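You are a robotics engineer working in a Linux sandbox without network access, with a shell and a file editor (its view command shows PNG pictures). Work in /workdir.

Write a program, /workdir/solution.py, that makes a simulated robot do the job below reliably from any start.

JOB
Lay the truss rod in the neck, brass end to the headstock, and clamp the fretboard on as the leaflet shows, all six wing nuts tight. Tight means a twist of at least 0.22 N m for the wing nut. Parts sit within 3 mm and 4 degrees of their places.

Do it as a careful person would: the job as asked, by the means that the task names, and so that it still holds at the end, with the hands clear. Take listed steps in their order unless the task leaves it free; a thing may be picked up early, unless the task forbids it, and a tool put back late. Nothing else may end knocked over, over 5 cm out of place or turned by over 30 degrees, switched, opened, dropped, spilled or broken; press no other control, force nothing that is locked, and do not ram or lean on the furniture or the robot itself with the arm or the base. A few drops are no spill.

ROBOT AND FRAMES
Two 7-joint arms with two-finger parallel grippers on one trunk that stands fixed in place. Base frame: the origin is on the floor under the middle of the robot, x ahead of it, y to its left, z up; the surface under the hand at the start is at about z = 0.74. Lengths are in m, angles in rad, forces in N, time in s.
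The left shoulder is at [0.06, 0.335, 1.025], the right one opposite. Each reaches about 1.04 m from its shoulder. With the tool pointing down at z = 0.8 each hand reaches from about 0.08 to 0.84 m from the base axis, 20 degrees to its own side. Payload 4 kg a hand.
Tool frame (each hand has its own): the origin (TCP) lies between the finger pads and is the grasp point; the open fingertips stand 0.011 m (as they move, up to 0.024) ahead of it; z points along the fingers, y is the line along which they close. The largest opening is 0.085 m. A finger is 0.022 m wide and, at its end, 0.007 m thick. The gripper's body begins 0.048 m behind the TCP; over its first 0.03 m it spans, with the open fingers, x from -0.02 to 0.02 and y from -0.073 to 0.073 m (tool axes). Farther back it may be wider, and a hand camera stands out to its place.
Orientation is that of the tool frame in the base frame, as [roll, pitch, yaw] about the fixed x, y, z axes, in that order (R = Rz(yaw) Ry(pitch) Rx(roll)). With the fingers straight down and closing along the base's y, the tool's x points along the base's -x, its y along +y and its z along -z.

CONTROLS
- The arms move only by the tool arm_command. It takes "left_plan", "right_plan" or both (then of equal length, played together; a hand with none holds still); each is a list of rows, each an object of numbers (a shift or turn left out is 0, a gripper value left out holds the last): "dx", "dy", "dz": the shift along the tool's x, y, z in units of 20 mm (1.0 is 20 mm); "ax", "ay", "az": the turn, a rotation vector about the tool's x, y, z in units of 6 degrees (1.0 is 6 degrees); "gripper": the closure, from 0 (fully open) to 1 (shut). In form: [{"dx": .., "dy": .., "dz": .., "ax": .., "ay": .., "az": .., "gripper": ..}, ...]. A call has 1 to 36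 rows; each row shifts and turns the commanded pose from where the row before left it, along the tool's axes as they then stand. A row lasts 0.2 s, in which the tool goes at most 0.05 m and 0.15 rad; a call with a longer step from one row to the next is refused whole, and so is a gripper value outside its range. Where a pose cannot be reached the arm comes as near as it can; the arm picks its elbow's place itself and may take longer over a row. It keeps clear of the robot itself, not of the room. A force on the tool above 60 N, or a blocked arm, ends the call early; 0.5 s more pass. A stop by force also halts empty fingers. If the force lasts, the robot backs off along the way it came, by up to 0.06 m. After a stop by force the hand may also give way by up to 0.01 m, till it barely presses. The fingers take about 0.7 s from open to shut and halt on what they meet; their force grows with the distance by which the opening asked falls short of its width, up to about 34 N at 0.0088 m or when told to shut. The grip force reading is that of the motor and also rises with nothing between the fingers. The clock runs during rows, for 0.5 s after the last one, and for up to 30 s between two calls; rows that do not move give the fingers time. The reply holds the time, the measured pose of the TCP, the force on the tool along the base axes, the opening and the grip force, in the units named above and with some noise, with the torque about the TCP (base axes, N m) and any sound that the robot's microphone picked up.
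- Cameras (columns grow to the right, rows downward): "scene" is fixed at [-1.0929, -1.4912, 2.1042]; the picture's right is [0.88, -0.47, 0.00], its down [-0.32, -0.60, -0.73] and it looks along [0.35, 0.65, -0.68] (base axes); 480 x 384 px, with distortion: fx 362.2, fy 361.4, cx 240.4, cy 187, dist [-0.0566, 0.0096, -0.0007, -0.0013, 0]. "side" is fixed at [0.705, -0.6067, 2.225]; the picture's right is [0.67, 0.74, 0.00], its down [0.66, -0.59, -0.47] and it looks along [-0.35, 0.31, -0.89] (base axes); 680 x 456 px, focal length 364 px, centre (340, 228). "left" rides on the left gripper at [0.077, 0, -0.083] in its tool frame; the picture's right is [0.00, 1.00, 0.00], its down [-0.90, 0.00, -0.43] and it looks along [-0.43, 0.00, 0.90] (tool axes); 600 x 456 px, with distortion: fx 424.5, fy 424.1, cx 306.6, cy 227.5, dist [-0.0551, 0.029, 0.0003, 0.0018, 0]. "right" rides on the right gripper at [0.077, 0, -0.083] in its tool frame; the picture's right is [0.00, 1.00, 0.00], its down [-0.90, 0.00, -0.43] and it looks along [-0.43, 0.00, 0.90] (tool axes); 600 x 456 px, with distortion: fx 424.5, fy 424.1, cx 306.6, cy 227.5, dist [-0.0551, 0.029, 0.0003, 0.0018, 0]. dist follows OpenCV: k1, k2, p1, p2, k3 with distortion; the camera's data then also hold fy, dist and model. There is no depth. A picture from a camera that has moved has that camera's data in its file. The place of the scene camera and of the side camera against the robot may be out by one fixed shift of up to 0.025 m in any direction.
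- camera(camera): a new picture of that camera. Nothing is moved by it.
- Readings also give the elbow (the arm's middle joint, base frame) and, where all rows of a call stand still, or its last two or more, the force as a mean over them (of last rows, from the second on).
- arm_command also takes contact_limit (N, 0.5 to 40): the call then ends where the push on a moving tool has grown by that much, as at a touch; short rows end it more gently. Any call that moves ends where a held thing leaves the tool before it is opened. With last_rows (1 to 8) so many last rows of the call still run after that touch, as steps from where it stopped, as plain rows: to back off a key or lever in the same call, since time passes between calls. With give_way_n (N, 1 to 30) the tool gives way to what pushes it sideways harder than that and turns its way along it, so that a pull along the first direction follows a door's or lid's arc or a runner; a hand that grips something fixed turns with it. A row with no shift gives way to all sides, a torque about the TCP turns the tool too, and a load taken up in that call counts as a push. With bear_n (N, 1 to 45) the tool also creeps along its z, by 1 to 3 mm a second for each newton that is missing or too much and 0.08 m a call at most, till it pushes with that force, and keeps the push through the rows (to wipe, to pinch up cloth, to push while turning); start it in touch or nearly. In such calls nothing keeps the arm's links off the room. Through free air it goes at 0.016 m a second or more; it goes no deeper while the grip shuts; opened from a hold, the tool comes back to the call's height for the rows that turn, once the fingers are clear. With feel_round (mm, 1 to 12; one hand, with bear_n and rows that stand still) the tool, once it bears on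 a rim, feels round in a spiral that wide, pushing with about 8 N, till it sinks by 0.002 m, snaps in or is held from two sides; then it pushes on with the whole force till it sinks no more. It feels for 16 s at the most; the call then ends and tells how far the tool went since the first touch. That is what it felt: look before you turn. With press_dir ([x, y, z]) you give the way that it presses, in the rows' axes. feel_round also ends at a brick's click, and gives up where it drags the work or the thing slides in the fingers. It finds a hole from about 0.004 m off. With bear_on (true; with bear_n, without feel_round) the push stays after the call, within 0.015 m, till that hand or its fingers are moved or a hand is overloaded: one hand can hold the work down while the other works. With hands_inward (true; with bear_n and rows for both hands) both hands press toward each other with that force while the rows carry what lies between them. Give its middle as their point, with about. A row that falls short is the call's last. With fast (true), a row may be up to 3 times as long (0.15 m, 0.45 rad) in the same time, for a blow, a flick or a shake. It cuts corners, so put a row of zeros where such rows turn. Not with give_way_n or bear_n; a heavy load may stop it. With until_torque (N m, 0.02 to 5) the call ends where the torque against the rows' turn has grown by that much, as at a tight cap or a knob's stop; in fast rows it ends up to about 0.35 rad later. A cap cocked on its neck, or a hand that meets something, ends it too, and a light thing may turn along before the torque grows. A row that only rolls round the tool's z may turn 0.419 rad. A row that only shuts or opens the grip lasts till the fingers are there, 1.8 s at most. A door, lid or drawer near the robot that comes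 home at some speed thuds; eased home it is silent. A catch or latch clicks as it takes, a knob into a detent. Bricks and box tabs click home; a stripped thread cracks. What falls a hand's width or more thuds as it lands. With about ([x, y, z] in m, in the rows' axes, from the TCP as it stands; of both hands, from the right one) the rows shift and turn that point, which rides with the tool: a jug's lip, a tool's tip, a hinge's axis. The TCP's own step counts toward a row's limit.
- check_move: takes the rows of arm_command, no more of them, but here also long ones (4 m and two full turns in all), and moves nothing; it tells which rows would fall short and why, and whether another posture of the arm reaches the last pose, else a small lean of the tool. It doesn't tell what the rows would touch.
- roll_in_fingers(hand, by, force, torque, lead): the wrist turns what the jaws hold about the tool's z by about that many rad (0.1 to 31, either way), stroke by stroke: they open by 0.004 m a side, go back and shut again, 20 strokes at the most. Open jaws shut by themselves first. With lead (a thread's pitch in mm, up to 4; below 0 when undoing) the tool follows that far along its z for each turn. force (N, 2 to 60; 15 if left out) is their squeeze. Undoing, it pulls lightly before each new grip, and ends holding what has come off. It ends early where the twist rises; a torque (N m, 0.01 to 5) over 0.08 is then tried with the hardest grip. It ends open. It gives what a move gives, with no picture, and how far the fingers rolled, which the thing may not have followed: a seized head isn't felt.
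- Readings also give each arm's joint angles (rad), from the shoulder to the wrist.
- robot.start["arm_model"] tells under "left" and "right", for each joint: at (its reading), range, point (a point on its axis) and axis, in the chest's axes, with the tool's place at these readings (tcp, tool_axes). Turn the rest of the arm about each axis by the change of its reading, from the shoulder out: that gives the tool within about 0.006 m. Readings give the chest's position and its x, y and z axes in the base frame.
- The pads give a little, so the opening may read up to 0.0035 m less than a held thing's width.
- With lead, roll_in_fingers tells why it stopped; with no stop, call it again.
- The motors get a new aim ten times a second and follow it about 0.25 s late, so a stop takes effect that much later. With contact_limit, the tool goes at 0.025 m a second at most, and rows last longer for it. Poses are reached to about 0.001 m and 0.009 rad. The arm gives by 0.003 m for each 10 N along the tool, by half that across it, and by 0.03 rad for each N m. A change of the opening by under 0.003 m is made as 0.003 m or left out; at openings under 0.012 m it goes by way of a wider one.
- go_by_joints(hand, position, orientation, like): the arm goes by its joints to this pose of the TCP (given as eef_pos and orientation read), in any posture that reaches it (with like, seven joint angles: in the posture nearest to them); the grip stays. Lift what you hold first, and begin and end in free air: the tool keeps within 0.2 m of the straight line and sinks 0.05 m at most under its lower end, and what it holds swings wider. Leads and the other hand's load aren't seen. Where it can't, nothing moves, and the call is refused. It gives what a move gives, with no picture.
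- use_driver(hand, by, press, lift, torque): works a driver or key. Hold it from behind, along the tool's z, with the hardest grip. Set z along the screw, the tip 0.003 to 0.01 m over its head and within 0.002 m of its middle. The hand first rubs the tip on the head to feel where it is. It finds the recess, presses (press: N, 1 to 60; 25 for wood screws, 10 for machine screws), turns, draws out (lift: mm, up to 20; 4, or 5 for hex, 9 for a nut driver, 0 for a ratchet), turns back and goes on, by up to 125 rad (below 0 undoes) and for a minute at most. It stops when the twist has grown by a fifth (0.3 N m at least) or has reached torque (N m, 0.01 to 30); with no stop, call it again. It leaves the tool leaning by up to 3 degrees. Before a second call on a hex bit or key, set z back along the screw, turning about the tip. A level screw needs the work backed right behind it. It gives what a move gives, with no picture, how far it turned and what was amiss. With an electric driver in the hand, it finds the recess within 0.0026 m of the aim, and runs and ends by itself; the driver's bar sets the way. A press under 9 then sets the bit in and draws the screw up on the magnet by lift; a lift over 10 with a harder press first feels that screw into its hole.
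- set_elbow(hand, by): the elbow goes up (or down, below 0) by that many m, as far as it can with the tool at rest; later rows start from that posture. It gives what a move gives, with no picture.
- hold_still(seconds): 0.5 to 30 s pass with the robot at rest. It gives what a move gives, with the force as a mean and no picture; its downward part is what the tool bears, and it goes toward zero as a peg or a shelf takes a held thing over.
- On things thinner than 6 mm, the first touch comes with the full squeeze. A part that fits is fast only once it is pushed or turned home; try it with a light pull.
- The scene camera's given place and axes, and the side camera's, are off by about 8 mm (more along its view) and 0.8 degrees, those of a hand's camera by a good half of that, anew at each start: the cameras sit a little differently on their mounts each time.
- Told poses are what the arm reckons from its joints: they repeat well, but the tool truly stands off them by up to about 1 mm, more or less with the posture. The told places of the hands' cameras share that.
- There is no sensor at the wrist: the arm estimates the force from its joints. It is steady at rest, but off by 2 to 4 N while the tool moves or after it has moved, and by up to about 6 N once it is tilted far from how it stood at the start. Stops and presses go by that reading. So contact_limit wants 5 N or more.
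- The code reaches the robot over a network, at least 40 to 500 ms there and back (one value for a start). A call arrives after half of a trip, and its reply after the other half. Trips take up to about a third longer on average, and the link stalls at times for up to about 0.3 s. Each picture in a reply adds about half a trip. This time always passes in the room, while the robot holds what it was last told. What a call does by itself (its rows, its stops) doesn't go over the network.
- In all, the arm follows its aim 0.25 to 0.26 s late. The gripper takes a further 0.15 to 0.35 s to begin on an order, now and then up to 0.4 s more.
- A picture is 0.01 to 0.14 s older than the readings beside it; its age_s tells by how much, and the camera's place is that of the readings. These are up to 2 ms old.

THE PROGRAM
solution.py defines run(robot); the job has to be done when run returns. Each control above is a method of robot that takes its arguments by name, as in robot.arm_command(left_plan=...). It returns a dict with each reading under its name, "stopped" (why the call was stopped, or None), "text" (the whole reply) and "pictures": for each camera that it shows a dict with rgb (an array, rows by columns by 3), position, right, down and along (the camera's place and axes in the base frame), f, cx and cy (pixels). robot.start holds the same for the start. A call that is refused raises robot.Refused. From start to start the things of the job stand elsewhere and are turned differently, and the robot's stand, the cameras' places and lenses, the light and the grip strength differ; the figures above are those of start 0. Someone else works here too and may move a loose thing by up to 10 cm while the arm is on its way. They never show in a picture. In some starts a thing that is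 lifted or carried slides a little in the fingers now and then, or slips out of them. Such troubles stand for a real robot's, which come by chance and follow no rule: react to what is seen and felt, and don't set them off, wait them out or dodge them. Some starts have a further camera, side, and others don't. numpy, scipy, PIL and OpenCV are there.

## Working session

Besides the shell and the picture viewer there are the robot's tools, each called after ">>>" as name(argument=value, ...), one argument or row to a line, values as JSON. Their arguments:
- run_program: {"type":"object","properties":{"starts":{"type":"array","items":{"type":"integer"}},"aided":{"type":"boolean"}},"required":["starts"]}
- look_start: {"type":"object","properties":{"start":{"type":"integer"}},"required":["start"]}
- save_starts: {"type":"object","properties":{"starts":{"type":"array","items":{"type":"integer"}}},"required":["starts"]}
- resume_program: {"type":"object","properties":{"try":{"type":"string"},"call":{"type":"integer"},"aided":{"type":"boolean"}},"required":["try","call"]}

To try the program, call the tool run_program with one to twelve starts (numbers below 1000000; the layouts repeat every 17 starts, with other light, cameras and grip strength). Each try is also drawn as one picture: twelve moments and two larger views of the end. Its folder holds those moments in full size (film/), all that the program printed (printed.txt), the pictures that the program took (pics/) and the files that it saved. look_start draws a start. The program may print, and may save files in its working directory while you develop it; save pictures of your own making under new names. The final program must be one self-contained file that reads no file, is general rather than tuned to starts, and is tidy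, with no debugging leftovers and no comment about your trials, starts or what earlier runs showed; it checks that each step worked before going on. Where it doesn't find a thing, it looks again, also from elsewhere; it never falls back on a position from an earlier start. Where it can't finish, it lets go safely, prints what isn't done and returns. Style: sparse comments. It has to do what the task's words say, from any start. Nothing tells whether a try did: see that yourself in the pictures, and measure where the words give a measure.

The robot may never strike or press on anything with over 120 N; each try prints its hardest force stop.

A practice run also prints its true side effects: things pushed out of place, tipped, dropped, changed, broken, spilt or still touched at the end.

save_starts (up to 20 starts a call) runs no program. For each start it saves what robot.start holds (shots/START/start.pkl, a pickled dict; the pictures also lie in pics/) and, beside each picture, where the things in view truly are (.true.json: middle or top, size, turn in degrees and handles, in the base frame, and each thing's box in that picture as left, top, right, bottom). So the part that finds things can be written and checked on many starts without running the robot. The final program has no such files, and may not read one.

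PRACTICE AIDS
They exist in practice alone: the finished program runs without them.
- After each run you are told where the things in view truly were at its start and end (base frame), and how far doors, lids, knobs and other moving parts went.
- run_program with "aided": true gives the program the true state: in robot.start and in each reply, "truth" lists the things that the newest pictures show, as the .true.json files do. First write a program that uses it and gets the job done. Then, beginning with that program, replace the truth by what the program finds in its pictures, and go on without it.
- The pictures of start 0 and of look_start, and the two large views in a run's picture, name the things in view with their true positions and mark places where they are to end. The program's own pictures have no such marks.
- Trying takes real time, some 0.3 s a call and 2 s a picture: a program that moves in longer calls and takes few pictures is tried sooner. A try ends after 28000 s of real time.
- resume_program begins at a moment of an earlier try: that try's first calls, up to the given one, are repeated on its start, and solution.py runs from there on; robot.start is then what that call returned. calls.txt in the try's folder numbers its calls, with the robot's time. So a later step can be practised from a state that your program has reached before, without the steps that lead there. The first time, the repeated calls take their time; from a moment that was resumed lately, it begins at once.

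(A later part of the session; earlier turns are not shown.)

```bash
cd /workdir && cat src/c_parts.py && cat dev/t66.py dev/t36.py
```

```text
# ---------------------------------------------------------------- the parts
# A part's frame lies in the middle of its top face, with x along it (toward the headstock) and z up.

NECK_TOP = 47.5
PIN_HOLES = np.array([(-195.0, 12, 0), (195, -12, 0)])
CHANNEL = (-203.6, 222.8, 3.6)
PIN_TOP, BAR_TOP, STUD_TOP = 19.5, 42.0, 53.5
PITCH, LEAD_IN = 1.25, 3.6
STUDS = np.array([(x, y, STUD_TOP) for x in (-150, 0, 150) for y in (47, -47)], float)
TAPER = [(-235, -28.3), (235, -21), (235, 21), (-235, 28.3)]

NECK = join(polygon(rectangle(*CHANNEL)[::-1], 0, DARKER, 5),
            *(line((x, -2.2, 0), (x, 2.2, 0), Z, X * s, DARKER, 1) for x, s in ((CHANNEL[0], 1), (CHANNEL[1], -1))),
            *(ring(hole, 2.8, DARKER, hole=True, count=24) for hole in PIN_HOLES),
            pick(*(lambda e: (e, e.point[:, 0] < 234))(polygon(TAPER, 0, LESS_RED, 8, outline=True))))

FINGERS = join(*(part for s in (-1, 1) for part in (
    line((11, s * 43.9, -24), (11, s * 43.9, 4), X, -s * Y, DARKER, 2),
    line((11, s * 49, -24), (11, s * 49, -3), X, s * Y, DARKER, 2),
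    line((11, s * 44.8, -26.4), (11, s * 48.2, -26.4), X, -Z, DARKER, 0.7),
    line((10, s * 43.5, 8.7), (10, s * 48, 8.7), X, Z, -DARKER, 0.7),
    line((-5, s * 42.5, 10.8), (5, s * 42.5, 10.8), -s * Y, Z, -DARKER, 1.5),
    line((-11, s * 42.5, -18), (-11, s * 42.5, 4), -s * Y, -X, -DARKER, 2))))

JIG_BOXES = [Box((-256, -66, -NECK_TOP), (426, 66, -22)), Box((-235, -28, -22), (0, 28, 0)),
             Box((0, -24.6, -22), (235, 24.6, 0)), Box((235, -39, -22), (417, 39, 0))]
STUD_BOXES = [Box(stud - (4, 4, 76), stud + (4, 4, 0)) for stud in STUDS]
LEAFLET_BOXES = [Box((-214, -6, 0), (214, 3, 305), frame(axes=rot(X * 30 * DEG))),
                 Box((-212, -195, 0), (212, 0, 2)), Box((-214, -195, 0), (214, -135, 265))]
REST_BOXES = [Box((-152, -35, -23), (152, 35, -14)), *(Box((x - 7, -33, -14), (x + 7, 33, -6)) for x in (-130, 130))]


def block(corners, height, colour, step):
    """The outline of a prism."""
    return join(polygon(corners, 0, colour, step, outline=True), polygon(corners, -height, colour, step, -Z, True))


def rod_edges(eye):
    across = unit((eye + Z * 4.5) * (0, 1, 1))
    parts = []
    for out in (np.cross(X, across), np.cross(across, X)):
        rim = np.sign(out) * (0, 1, 2.5) + out * 2 - Z * 4.5
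        parts.append(line(rim - X * 196, rim + X * 186, across, out, LESS_BLUE, 5))
    ends = ((-212.3, ANY, False), (-199.8, LESS_BLUE, False), (190.3, LESS_BLUE, False), (212.3, LESS_YELLOW, True))
    return join(*parts, *(line((x, -1.6, 0), (x, 1.6, 0), Z, X * np.sign(x), colour, 0.5, outline)
                          for x, colour, outline in ends))


def pin_edges(eye):
    ends = ((0, Z), (-30, -Z))
    return join(flanks(eye, -Z * 28.5, 27, 2.5, LESS_YELLOW, 1.0),
                *(ring(Z * z - face * depth, radius, LESS_YELLOW, face=face, outline=True)
                  for z, face in ends for depth, radius in ((0, 1.8), (1, 2.5))))


DOTS = [(x, 0) for x in (149.7, 89.6, 36.1, -11.6, -125.5, -155.6, -182.2)] + [(-73.5, 10), (-73.5, -10)]
FRETBOARD_EDGES = join(block(TAPER, 6, ANY, 12), *(ring((x, y, 0), 3.1, DARKER) for x, y in DOTS),
                       *(ring(hole, 2.9, ANY, hole=True) for hole in PIN_HOLES))
CAUL_EDGES = join(polygon(rectangle(-220, 220, 25), 0, DARKER),
                  *(ring(hole, 3.2, DARKER, hole=True, count=24) for hole in PIN_HOLES))
BAR_EDGES = join(block(rectangle(-62, 62, 12.4), 11.5, LESS_RED, 3),
                 *(ring((x, 0, 0), 4.85, DARKER, hole=True, count=24) for x in (-47, 47)))
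BOARD_EDGES = join(block(rectangle(-85, 85, 70), 9, LESS_RED, 6),
                   polygon([(-45, -60), (45, -60), (45, -36), (-45, -36)], 12, DARKER, 3))
BOARD_PINS = np.array([(-28.0, -48, 32), (28, -48, 32)])

# The wing nut's frame lies in the middle of its underside, with x along the wings.
WING = np.array([(8.5, 2.4), (11.5, 3.4), (19.3, 12.3), (19.3, 17.8), (16.3, 20.7), (12.6, 20.3), (6.6, 10)])
WING_HALF, HUB, BORE, HUB_TOP = 1.6, 8.3, 4.15, 10.0
HUB_FACES = ((0, -Z), (HUB_TOP, Z))
NUT_EDGES = join(
    *(line((s * a[0], t * WING_HALF, a[1]), (s * b[0], t * WING_HALF, b[1]), t * Y,
           unit((s * (b - a)[1], 0, (a - b)[0])), ANY, 1.5)
      for a, b in zip(WING, WING[1:]) for s in (-1, 1) for t in (-1, 1)),
    *(ring(Z * z, radius, ANY, radius == BORE, 32, face) for z, face in HUB_FACES for radius in (BORE, HUB)),
    *(edges_at(e.point, e.along, e.beyond, e.face, ANY, True)
      for e in (ring(Z * z, HUB, ANY, False, 32, face) for z, face in HUB_FACES)))


def nut_surface(step=1.6):
    """Evenly spread points on a wing nut, and their normals."""
    spots = []
    for a, b in itertools.product(np.arange(-19.6, 21, step), repeat=2):
        if BORE < np.hypot(a, b) < HUB:
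            spots += [(a, b, z, *face) for z, face in HUB_FACES]
        if cv2.pointPolygonTest(np.float32(WING), (abs(a), b), False) > 0 and (abs(a) > HUB or b > HUB_TOP):
            spots += [(a, s * WING_HALF, b, *(s * Y)) for s in (-1, 1)]
    for angle, z in itertools.product(np.arange(0, 2 * np.pi, step / HUB), np.arange(step / 2, HUB_TOP, step)):
        out = rot(Z * angle) @ X
        spots.append((*(out * HUB + Z * z), *out))
    for (a, b), s, y in itertools.product(zip(WING, WING[1:]), (-1, 1), (-step / 2, step / 2)):
        out = unit(b - a)[::-1] * (1, -1)
        spots += [(s * x, y, z, s * out[0], 0, out[1]) for x, z in np.linspace(a, b, round(norm(b - a) / step) + 1)[1:]]
    return np.hsplit(np.array(spots, np.float32), 2)


NUT_POINTS, NUT_NORMALS = nut_surface()

# Where the jaws may take a part: the line along which they close, how far below it the fingertips may reach,
# by how many degrees the hand may be turned against that line, for the jaws to pull the part straight,
# how steep the line may be, whether the fingertips have to graze the bench,
# by how much less than the width the jaws may stand open on it, and how far the fingers may be set off sideways.
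Pinch = namedtuple("Pinch", "point axis width depths cost skews slope grazes play shifts", defaults=(0, (0,), 0.6, False, 5, (0,)))


def both_ways(degrees):
    return np.unique([degrees, np.negative(degrees)]) * DEG


class Part:
    def __init__(self, name, edges, boxes, pinches=(), leans=(0,), rolls=(0,), spare=12.0, cloud=None, proof=0.45):
        self.name, self.edges, self.boxes, self.pinches, self.spare = name, edges, boxes, pinches, spare
        self.proof = proof  # the share of its edges that must agree with a picture
        self.leans, self.rolls = both_ways(leans), both_ways(rolls)
        self.cloud = np.concatenate([box.surface(5) for box in boxes]) if cloud is None else cloud
        self.long = np.ptp(self.cloud[:, 0]) > 300

    def apart(self, pose, other):
        return norm(carry(pose, self.cloud) - carry(other, self.cloud)).max()


ROD = Part("truss rod", rod_edges, [Box((-212.5, -3, -9), (212.5, 3, 0))],
           [*(Pinch((x, 0, -4), Y, 6, (3.2, 2.3), abs(x) / 40) for x in (0, -15, 15)),
            *(Pinch((x, 0, -2), Y, 6, (2.3,), 2 + abs(x) / 40) for x in (-80, -40, 0, 40, 80))], (0, 10), (0, 4, 8, 12), proof=0.7)
FRETBOARD = Part("fretboard", FRETBOARD_EDGES, [Box((-235, -27, -6), (0, 27, 0)), Box((0, -23.5, -6), (235, 23.5, 0))],
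                 [Pinch((x, 0, -2), Y, 49.3 - 0.031 * x, (10, 7, 3), abs(x + 25) / 40) for x in (-25, 22)], (0, 10, 20), spare=10)
CAUL = Part("caul", CAUL_EDGES, [Box((-220, -25, -24), (220, 25, 0))],
            [Pinch((x, 0, -10), Y, 50, (12, 6)) for x in (-22, 22)], (0, 10, 20, 30), spare=10)
BAR = Part("clamp bar", BAR_EDGES, [Box((-62, -12.5, -12), (62, 12.5, 0))],
           [Pinch((x, 0, -3), Y, 25, (7.3, 6.3, 5), abs(x) / 40, (0, 15, 30, 45, 55)) for x in (0, -18, 18)], range(0, 51, 10), (0, 5))
PIN = Part("pin", pin_edges, [Box((-2.5, -2.5, -30), (2.5, 2.5, 0))],
           [*(Pinch((0, 0, -5), rot(Z * a * DEG) @ Y, 5, (10,), shifts=(0, -8, 8)) for a in range(0, 180, 15)),
            Pinch((0, 0, -15), Z, 30, (1.3,), 0.5, (0, 10), grazes=True, shifts=(0, -4, 4, -8, 8)),
            *(Pinch((0, 0, z), Y, 5, (1.3,), grazes=True) for z in (-4, -26, -15))], range(0, 49, 8), proof=0.55)
PIN_FLIP, PIN_LYING = frame(-Z * 30, rot(Y * np.pi)), frame(X * 15, rot(Y * np.pi / 2))
PIN_RANGE = 70  # how far from a place a fallen pin is looked for
BRASS_END = Box((189, -3, -9), (213, 3, 0))
BOARD = Part("nut board", BOARD_EDGES, [Box((-85, -70, -9), (85, 70, 0)), Box((-45, -60, 0), (45, -36, 12)),
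                                        *(Box((x - 3, y - 3, 0), (x + 3, y + 3, 12)) for x in (-57.5, 0, 57.5) for y in (2, 46))])
BY_HUB = Pinch((0, 0, 7), Y, 17, (5.5, 4.5), 0, (0, 12))
BY_TIPS = [Pinch((0, 0, 13.5), X, 39, (7.2, 5, 3), slope=0.18),
           *(Pinch((0, 0, 13), rot(Z * roll * DEG) @ X, 37.5, (7.1, 6.6), 0.3, slope=0.17, grazes=True) for roll in (-20, 20))]
BY_ENDS = Pinch((0, 0, 10), Z, 18, (7.2, 5, 3), 0, (0, 12), play=10.5)
NUT = Part("wing nut", NUT_EDGES, [Box((-7.5, -7.5, 0), (7.5, 7.5, 10)), Box((-19.5, -1.6, 9), (19.5, 1.6, 21)), Box((-14, -1.6, 3), (14, 1.6, 9))],
           [BY_HUB, *BY_TIPS, BY_ENDS], (0, 10, 20, 30, 36, 45, 54), (0, 8), cloud=NUT_POINTS[::3])


class Thing:
    def __init__(self, part, pose, vague=False):
        self.part, self.pose, self.vague = part, pose, vague
        self.taken = self.fitted = False

    @property
    def boxes(self):
        if self.vague:
            return [Box((-21, -21, -11), (21, 21, 15), frame(self.middle))]
        return [box.placed(self.pose) for box in self.part.boxes]

    @property
    def middle(self):
        return carry(self.pose, self.part.cloud.mean(0))
from t36 import *
import re
# what the planner does with the pins that were stuck
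def show(c,name):
    f=getattr(Handler,name)
for it in sys.argv[1:]:
    run,call=it.split(':'); call=int(call); log=open('runs/'+run+'/log.txt').read()
    call,p=[(int(a),np.array(b.split(),float)) for a,b in re.findall(r'\[(\d+)\] locate pin True share \S+ at \[([^\]]*)\]',log) if int(a)>=call][0]
    c,vs=state(run,call); c.things=[t for t in c.things if t.part is not PIN or t.fitted]
    t=Thing(PIN,frame(p+Z*15),True); c.things.append(t); t.pose,sh=c.fit_small(vs,t,t.pose); t.vague=False
    goals=[shifted(c.jig@flat(*(PIN_HOLES[1]+Z*PIN_TOP),y*DEG)@e,Z*1.5) for y in range(0,360,15) for e in (np.eye(4),PIN_FLIP)]
    R=[]
    Handler.locate=lambda s,t:True
    for k in range(3):
        t0=time.time(); plan=c.plan(t,goals); aside=plan or c.plan_aside(t)
        if aside: R.append(('direct' if plan else 'aside')+' w%d lean %d'%(aside.grip.pinch.width,lean_of(aside.grip.pose)/DEG)); break
        for o in c.neighbours(t,18):
            b=o.middle
            if o.part in(BOARD,CAUL) and c.drag(o,t): R.append('drag %s %s'%(o.part.name,(o.middle-b)[:2].round())); break
        else:
            pp=c.plan_push(t); R.append('push %s %.0fs'%(pp and (pp[1]-pp[0])[:2,3].round(),time.time()-t0)); break
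    print(it,t.middle.round(),'axis',t.pose[:3,2].round(1),'%.2f'%sh,R)
from kin import *
from collections import Counter
import os
def state(run,call):
    run=glob.glob('runs/'+run+'*')[0]
    cks=[f for f in sorted(glob.glob(run+'/ck_*.pkl')) if pickle.load(open(f,'rb'))['calls']<=call]
    c=kin(cks[-1]); fs=[f for f in sorted(glob.glob(run+'/v*.pkl')) if int(f[-8:-4])<=call]
    vs=[load(f,c)[1][0] for f in fs[-2:]]; d=pickle.load(open(fs[-1],'rb'))
    P={p.name:p for p in sol.__dict__.values() if isinstance(p,Part)}
    c.things=[]
    for n,p,f in d['things']:
        t=Thing(P[n],p,n=='wing nut' and not f and np.allclose(p[:3,:3],np.eye(3))); t.fitted=f; c.things.append(t)
    return c,vs
def names(c,thing):
    n=['bench','wall']+['leaflet']*len(c.leaflet)+['jig']*10+['rest']*3
    for t in c.things:
        if t is not thing: n+=[t.part.name.split()[-1]]*len(t.boxes)
    return n+['self']*len(thing.boxes)
def why(c,thing,pinches):
    others=c.boxes([thing]); around,with_it=Obstacles(others),Obstacles(others+thing.boxes); R=Counter(); N=names(c,thing)
    for g in grips(thing,pinches or thing.part.pinches,c.level):
        for arm in c.arms:
            w='%.0f '%g.pinch.width
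            if not arm.reaches(g.pose): R[w+'reach']+=1; continue
            wide,shut=hand_clouds(round(g.opening)),hand_clouds(round(g.pinch.width))
            if around.gap(shut,g.pose,1)<.9 or with_it.gap(wide,g.pose,1)<.9:
                k={N[i]+str(j) for i,b in enumerate(others+thing.boxes) for j in range(len(wide)) if min(Obstacles([b]).gap(wide[j:j+1],g.pose,1),Obstacles([b]).gap(shut[j:j+1],g.pose,1) if i<len(others) else 1)<.9}
                R[w+'hit '+','.join(sorted(k))]+=1; continue
            ways=[w for w in (-g.pose[:3,2]*HOVER,Z*HOVER) if arm.reaches(shifted(g.pose,w),.6)]
            if not ways: R[w+'hover reach']+=1; continue
            if not [w for w in ways if all(with_it.gap(wide,shifted(g.pose,w*k/8),2)>min(.9*k,1.9) for k in range(1,9))]: R[w+'way hit']+=1; continue
            R[w+'ok']+=1
    return dict(R.most_common(10))
def nut_at(c,vs,xy):
    t=min(c.loose(NUT),key=lambda t:norm(t.middle[:2]-xy)); t.pose,sh=fit_nut(vs,t.middle,c.floors(t),c.leaflet); t.vague=False
    return t,sh
if __name__=='__main__':
  ims=[]
  for run,call,xy in (('042_start18',1113,(921,-142)),('042_start20',1094,(825,-185)),('042_start20',1070,(517,-390)),('042_start25',987,(807,-65)),('042_start26',955,(572,-482)),('042_start26',919,(488,-369)),('042_start28',998,(885,-150)),('042_start18',401,(754,-60))):
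    c,vs=state(run,call); t,sh=nut_at(c,vs,xy)
    print(run,t.middle.round(),'share %.2f yaw %.0f tilt %.0f roll %.0f'%(sh,heading(t.pose)/DEG,tilt_of(t.pose)/DEG,np.arcsin(t.pose[2,0])/DEG),'leaflet',c.leaflet[0].corners()[:,0].min().round(),why(c,t,None))
    ims.append(draw(vs[0],[(NUT_EDGES,t.pose)],1.5,(t.middle,120)))
  sheet(ims,'a.png',4)
```

```bash
cd /workdir && cat src/a_geometry.py src/e_arm.py
```

```text
"""Lay a truss rod in a guitar neck and clamp the fretboard on. Lengths are in mm, angles in rad."""
import contextlib
import functools
import itertools
from collections import namedtuple

import cv2
import numpy as np
from scipy import ndimage
from scipy.spatial.transform import Rotation

X, Y, Z = np.eye(3)
DEG = np.pi / 180
DOWN = np.diag([-1.0, 1.0, -1.0])


class Trouble(Exception):
    """A step did not work."""


# ---------------------------------------------------------------- geometry

def rot(vector):
    return Rotation.from_rotvec(np.asarray(vector, float)).as_matrix()


def rotvec(matrix):
    return Rotation.from_matrix(matrix[:3, :3]).as_rotvec()


def frame(position=(0, 0, 0), axes=np.eye(3)):
    pose = np.eye(4)
    pose[:3, :3], pose[:3, 3] = axes, position
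    return pose


def flat(x, y, z, yaw):
    return frame((x, y, z), rot(Z * yaw))


def inv(pose):
    return frame(-pose[:3, :3].T @ pose[:3, 3], pose[:3, :3].T)


def carry(pose, points):
    return np.asarray(points, float) @ pose[:3, :3].T + pose[:3, 3]


def shifted(pose, shift):
    return frame(shift) @ pose


def nudged(pose, change):
    """The pose shifted and turned about its own origin, along the axes that it is given in."""
    return frame(pose[:3, 3] + change[:3], rot(change[3:]) @ pose[:3, :3])


def difference(pose, other):
    """The change by which other has to be nudged to become pose."""
    return np.r_[pose[:3, 3] - other[:3, 3], rotvec(pose[:3, :3] @ other[:3, :3].T)]


def heading(pose):
    return np.arctan2(pose[1, 0], pose[0, 0])


def wrap(angle, period=2 * np.pi):
    return (angle + period / 2) % period - period / 2


def norm(vectors):
    return np.linalg.norm(vectors, axis=-1)


def unit(vectors):
    vectors = np.asarray(vectors, float)
    return vectors / np.maximum(norm(vectors), 1e-9)[..., None]


def angle_between(a, b):
    return np.arccos(np.clip(unit(a) @ unit(b), -1, 1))


def swing(a, b):
    """The least rotation that takes direction a to direction b."""
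    return rot(unit(np.cross(a, b)) * angle_between(a, b))


class Box:
    def __init__(self, low, high, pose=np.eye(4)):
        low, high = np.minimum(low, high), np.maximum(low, high)
        self.half = (high - low) / 2
        self.pose = pose @ frame((low + high) / 2)

    def placed(self, pose):
        return Box(-self.half, self.half, pose @ self.pose)

    def distance(self, points):
        gap = np.abs(carry(inv(self.pose), points)) - self.half
        return norm(np.maximum(gap, 0)) + np.minimum(gap.max(-1), 0)

    def grown(self, margin):
        return Box(-self.half - margin, self.half + margin, self.pose)

    def corners(self):
        return carry(self.pose, self.half * list(itertools.product((-1, 1), repeat=3)))

    def surface(self, step):
        ticks = [np.linspace(-h, h, int(2 * h / step) + 2) for h in self.half]
        grid = np.stack(np.meshgrid(*ticks), -1).reshape(-1, 3)
        return carry(self.pose, grid[(np.abs(grid) >= self.half - 1e-6).any(1)])

    def hides(self, eye, points, margin=0.0):
        to_box = inv(self.pose)
        start = carry(to_box, eye)
        way = carry(to_box, points) - start
        way[np.abs(way) < 1e-9] = 1e-9
        a, b = (-self.half - margin - start) / way, (self.half + margin - start) / way
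        enter, leave = np.minimum(a, b).max(1), np.maximum(a, b).min(1)
        return (enter < leave) & (enter < 1) & (leave > 0)


class Obstacles:
    def __init__(self, boxes):
        self.boxes = boxes
        self.poses = np.array([inv(box.pose)[:3] for box in boxes])
        self.halves = np.array([box.half for box in boxes])

    def distances(self, points, chosen=slice(None)):
        local = self.poses[chosen, :, :3] @ points.T + self.poses[chosen, :, 3:]
        gap = np.abs(local) - self.halves[chosen, :, None]
        return np.linalg.norm(np.maximum(gap, 0), axis=1) + np.minimum(gap.max(1), 0)

    def gap(self, clouds, pose, far=25.0):
        """The least distance to point clouds that ride on pose, up to far."""
        for cloud in clouds:
            points = carry(pose, cloud)
            middle = points.mean(0, keepdims=True)
            near = self.distances(middle)[:, 0] < norm(points - middle).max() + far
            far = min(far, self.distances(points, near).min(initial=far))
        return far


def fingertip(opening):
    """How far the fingertips stand ahead of the TCP."""
    return 24 - 0.93 * (57.15 - np.sqrt(57.15 ** 2 - (opening / 2 - 5) ** 2))


def link(a, b, half):
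    """A box round a link of the gripper, between two joints given by their y and z."""
    a, b = np.r_[0, a], np.r_[0, b]
    return Box((-half, -6.5, -5), (half, 6.5, norm(b - a) + 5), frame(a, swing(Z, b - a)))


def finger_boxes(opening):
    """The two pads, then in pairs what lies behind them."""
    tip, side, crank = fingertip(opening), opening / 2, 0.68 - opening / 106
    boxes = [Box((-11, side, tip - 38), (11, side + 7, tip)),
             Box((-8, side + 6, tip - 42), (8, side + 14, tip - 12)),
             Box((-14, side, tip - 56), (14, side + 22, tip - 40)),
             link((13.2, -77.5), (side + 7.5, tip - 44.5), 20),
             link((30.6 + 31.7 * np.cos(crank), 31.7 * np.sin(crank) - 83.5), (side + 25.5, tip - 51), 14)]
    return [box.placed(flat(0, 0, 0, yaw)) for box in boxes for yaw in (0, np.pi)]


HAND_BODY = [Box((-22, -48, -80), (22, 48, -48)), Box((30, -28, -125), (108, 28, -68)),
             Box((-42, -48, -220), (42, 48, -76)), Box((-50, -50, -360), (50, 50, -220))]


@functools.lru_cache(None)
def hand_clouds(opening):
    """Points on the hand, the fingertips first."""
    boxes = finger_boxes(opening)
    return [np.concatenate([box.surface(4) for box in boxes[:4]]),
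            np.concatenate([box.grown(1).surface(9) for box in boxes[4:]]),
            *(box.grown(2).surface(12) for box in HAND_BODY)]


# ---------------------------------------------------------------- the arms

UPPER_ARM, FOREARM, WRIST = 420.8, 314.3, 309.5
OPEN = 85.0
PLAIN_POSTURE = [0, 0.15, 0, 1.9, 0, 0.25, 0]


def hand_axes(camera_side, lean=0.0, toward=None):
    """Fingers down with the camera on the side of that heading, then leaning toward a heading (the same if left out)."""
    toward = camera_side if toward is None else toward
    return rot(np.array([np.sin(toward), -np.cos(toward), 0]) * lean) @ rot(Z * (camera_side + np.pi)) @ DOWN


def lean_of(pose):
    return angle_between(pose[:3, 2], -Z)


def straightened(pose):
    return frame(pose[:3, 3], swing(pose[:3, 2], -Z) @ pose[:3, :3])


class Arm:
    def __init__(self, cell, name):
        self.cell, self.name = cell, name
        self.side = 1 if name == "left" else -1
        self.shoulder = np.array([60.0, 335 * self.side, 1025])
        self.base, self.mount = np.eye(4), MOUNT
        self.bench_colour = np.float32([165, 146, 117])
        self.offset = np.array(cell.readings["pictures"][name]["position"]) * 1000 - (self.told @ MOUNT)[:3, 3]
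        self.told_aim, self.moves = self.told, 0
        self.load, self.in_hand, self.origin = None, None, None
        self.asked = None

    def reading(self, what):
        return np.array(self.cell.readings[f"{self.name}_{what}"], float)

    @property
    def told(self):
        return frame(self.reading("eef_pos") * 1000, Rotation.from_euler("xyz", self.reading("orientation")).as_matrix())

    @property
    def tool(self):
        return self.base @ self.told

    @property
    def aim(self):
        return self.base @ self.told_aim

    @property
    def opening(self):
        return float(self.reading("width")) * 1000

    @property
    def torque(self):
        return self.reading("ft_torque")[2]

    @property
    def boxes(self):
        return [box.placed(self.tool) for box in finger_boxes(self.opening) + HAND_BODY]

    @property
    def contorted(self):
        """Whether shoulder or wrist has swung round into a posture in which it soon meets its stop."""
        joints = self.reading("joint angles")
        return np.abs(joints[0:5:2]).max() > 2 or joints[5] < -0.6

    def clouds(self, opening):
        """Points on the hand and on what it holds."""
        return hand_clouds(round(opening)) + ([carry(self.in_hand, self.load.part.cloud)] if self.load else [])

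    def bearing(self, point):
        return np.arctan2(*(point - self.shoulder)[1::-1])

    def level_heading(self, pose):
        return heading(straightened(pose))

    def twist(self, pose):
        """About where the last joint stands in this pose."""
        return wrap(-self.side * (self.level_heading(pose) - self.bearing(pose[:3, 3] - WRIST * pose[:3, 2])))

    def stretch(self, pose):
        return norm(pose[:3, 3] - WRIST * pose[:3, 2] - self.shoulder)

    def reaches(self, pose, slack=0.0):
        """With a slack of 1 right up to the joints' ends."""
        wrist = pose[:3, 3] - WRIST * pose[:3, 2]
        span = norm(wrist - self.shoulder)
        if not 290 - 30 * slack < span < 724 + 9 * slack or wrist[0] < 190 - 50 * slack or wrist[2] < 850 - 20 * slack:
            return False
        if abs(self.twist(pose)) > 2.75 + 0.4 * slack:
            return False
        along = unit(wrist - self.shoulder)
        part = (UPPER_ARM ** 2 - FOREARM ** 2 + span ** 2) / (2 * span)
        elbow = self.shoulder + along * part + unit(Z - along * along[2]) * np.sqrt(max(UPPER_ARM ** 2 - part ** 2, 0))
        # Where the upper arm stands upright, the shoulder may swing round.
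        forward = (elbow - self.shoulder) @ unit(along * (1, 1, 0))
        return forward > 70 - 50 * slack and angle_between(wrist - elbow, pose[:3, 2]) < 1.9 + 0.12 * slack

    def raised(self, pose, z):
        """The pose at that height or above, drawn in or out as far as the arm's reach demands."""
        pose = shifted(pose, Z * max(0, z - pose[2, 3]))
        inward = unit((self.shoulder - pose[:3, 3] + WRIST * pose[:3, 2]) * (1, 1, 0))
        options = [shifted(pose, inward * far) for far in sorted(range(-100, 200, 10), key=abs)]
        return next((option for option in options if self.reaches(option, 0.6)), pose)

    def strain(self, pose):
        stretch = self.stretch(pose)
        return 0.06 * self.twist(pose) ** 2 + max(stretch - 680, 0) / 100 + max(400 - stretch, 0) / 200 + stretch / 2000

    def rows(self, poses):
        steps = [inv(before) @ pose for before, pose in zip([self.aim, *poses], poses)]
        return [dict(zip(("dx", "dy", "dz", "ax", "ay", "az"), np.r_[step[:3, 3] / 20, rotvec(step) / (6 * DEG)].tolist()))
                for step in steps]

    def can_follow(self, poses):
        some = poses[::-int(np.ceil(len(poses) / 36))][::-1]
        self.cell.call("check_move", **{f"{self.name}_plan": self.rows(some)})
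        return "short" not in self.cell.readings["text"]

    def play(self, poses, opening=None, **options):
        """Send poses as rows. Returns why the motion ended early, or None."""
        for first in range(0, len(poses), 36):
            some = poses[first:first + 36]
            rows = self.rows(some)
            for row, asked in zip(rows, np.broadcast_to(opening, len(poses))[first:]):
                if asked is not None and asked != self.asked:
                    self.asked, row["gripper"] = asked, float(1 - asked / OPEN)
            stopped = self.cell.call("arm_command", **{f"{self.name}_plan": rows}, **options)
            self.told_aim = inv(self.base) @ some[-1]
            if self.load:
                self.load.pose = self.tool @ self.in_hand
            lag = difference(self.told, self.told_aim)
            if not stopped and "bear_n" not in options and (norm(lag[:3]) > 8 or norm(lag[3:]) > 4 * DEG):
                stopped = "the arm fell short"
            if stopped or "bear_n" in options:
                self.told_aim, self.moves, self.asked = self.told, 0, None
            if stopped and self.load and "left the tool" in stopped:
                name, self.load = self.load.part.name, None
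                raise Trouble(f"the {name} slipped out of the fingers")
            if stopped:
                return stopped
        return None

    def line(self, start, goal, step=40.0, turn=0.13):
        """Poses along a straight, eased way. The hand turns the way round that its last joint allows."""
        twist = self.twist(start)
        if np.array_equal(start, self.aim):
            joint = self.reading("joint angles")[6]
            twist = joint + wrap(twist - joint) if abs(twist) > 2.4 else twist
        bearings = [self.bearing(pose[:3, 3] - WRIST * pose[:3, 2]) for pose in (start, goal)]
        first = self.level_heading(start)
        spin = wrap(bearings[1] - bearings[0]) - self.side * (self.twist(goal) - twist)
        leans = [rotvec(swing(-Z, pose[:3, 2])) for pose in (start, goal)]
        rows = max(norm(goal[:3, 3] - start[:3, 3]) / step, (abs(spin) + norm(leans[1] - leans[0])) / turn)
        pace = np.ones(max(int(np.ceil(rows)), 1))
        pace = np.r_[0.5, pace, 0.5] if rows > 1.5 else pace
        return [frame(start[:3, 3] + (goal[:3, 3] - start[:3, 3]) * s,
                      rot(leans[0] + (leans[1] - leans[0]) * s) @ hand_axes(first + spin * s))
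                for s in np.cumsum(pace) / pace.sum()]

    def route(self, goals, **pace):
        poses = [self.aim]
        for goal in goals:
            poses += self.line(poses[-1], goal, **pace)
        return poses[1:]

    def move(self, *goals, opening=None, **pace):
        """Through free air."""
        stopped = self.play(self.route(goals, **pace), opening)
        if stopped:
            raise Trouble(f"the {self.name} hand was stopped on its way: {stopped}")
        self.moves += 1
        self.told_aim = nudged(self.told_aim, difference(self.told, self.told_aim) / min(self.moves + 1, 7))

    def take_posture(self, pose, joints):
        told = inv(self.base) @ pose
        self.cell.call("go_by_joints", hand=self.name, position=(told[:3, 3] / 1000).tolist(),
                       orientation=Rotation.from_matrix(told[:3, :3]).as_euler("xyz").tolist(), like=joints)
        self.told_aim, self.moves = self.told, 0

    def square_up(self, goal):
        """The motors turn the hand in steps: try aims near the goal till one leaves it true about the vertical."""
        for k in range(8):
            if abs(difference(self.tool, goal)[5]) < 0.1 * DEG:
                break
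            self.play([nudged(goal, np.r_[0, 0, 0, np.cos(2.4 * k), np.sin(2.4 * k), 0.5 * np.cos(1.5 * k)] * 0.35 * DEG)] * 2)

    def slide(self, shifts, **options):
        """Through these shifts from where the tool is aimed."""
        return self.play([shifted(self.aim, shift) for shift in shifts], **options)

    def turning(self, angle, pace=0.39, centre=None):
        """Poses that turn the hand clockwise, as seen from above, about its own z or a parallel line through centre."""
        count, pivot = int(np.ceil(abs(angle) / pace)), frame(self.aim[:3, 3] if centre is None else centre, self.aim[:3, :3])
        return [pivot @ flat(0, 0, 0, angle * (k + 1) / count) @ inv(pivot) @ self.aim for k in range(count)]

    def jaws(self, opening):
        self.play([self.aim] * 2, opening)

    def feel(self, way, limit=6.0, step=1.0):
        """Go that way until something is touched. Returns how far the tool went."""
        start, count = self.tool[:3, 3], int(np.ceil(norm(way) / step))
        self.slide([way * (k + 1) / count for k in range(count)], contact_limit=limit)
        return (self.tool[:3, 3] - start) @ unit(way)

    def feel_round(self, width, force=8.0):
        """Bear down and feel for a hole. Returns how far the tool sank."""
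        start = self.tool[2, 3]
        self.play([self.aim] * 2, bear_n=force, feel_round=width, press_dir=(-self.aim[2, :3]).tolist())
        return start - self.tool[2, 3]

    def look(self):
        return View(self, self.cell.picture(self.name))

    def view_poses(self, target, distance, twists, slants):
        """Poses in reach from which the camera looks at target; a slant of 0 is straight down."""
        target = np.asarray(target, float)
        for slant, twist in itertools.product(slants, twists):
            axes = hand_axes(self.bearing(target) - self.side * twist, 25.5 * DEG - slant)
            pose = frame(target - axes @ (MOUNT[:3, 3] + MOUNT[:3, 2] * distance), axes)
            if self.reaches(pose):
                yield pose
```

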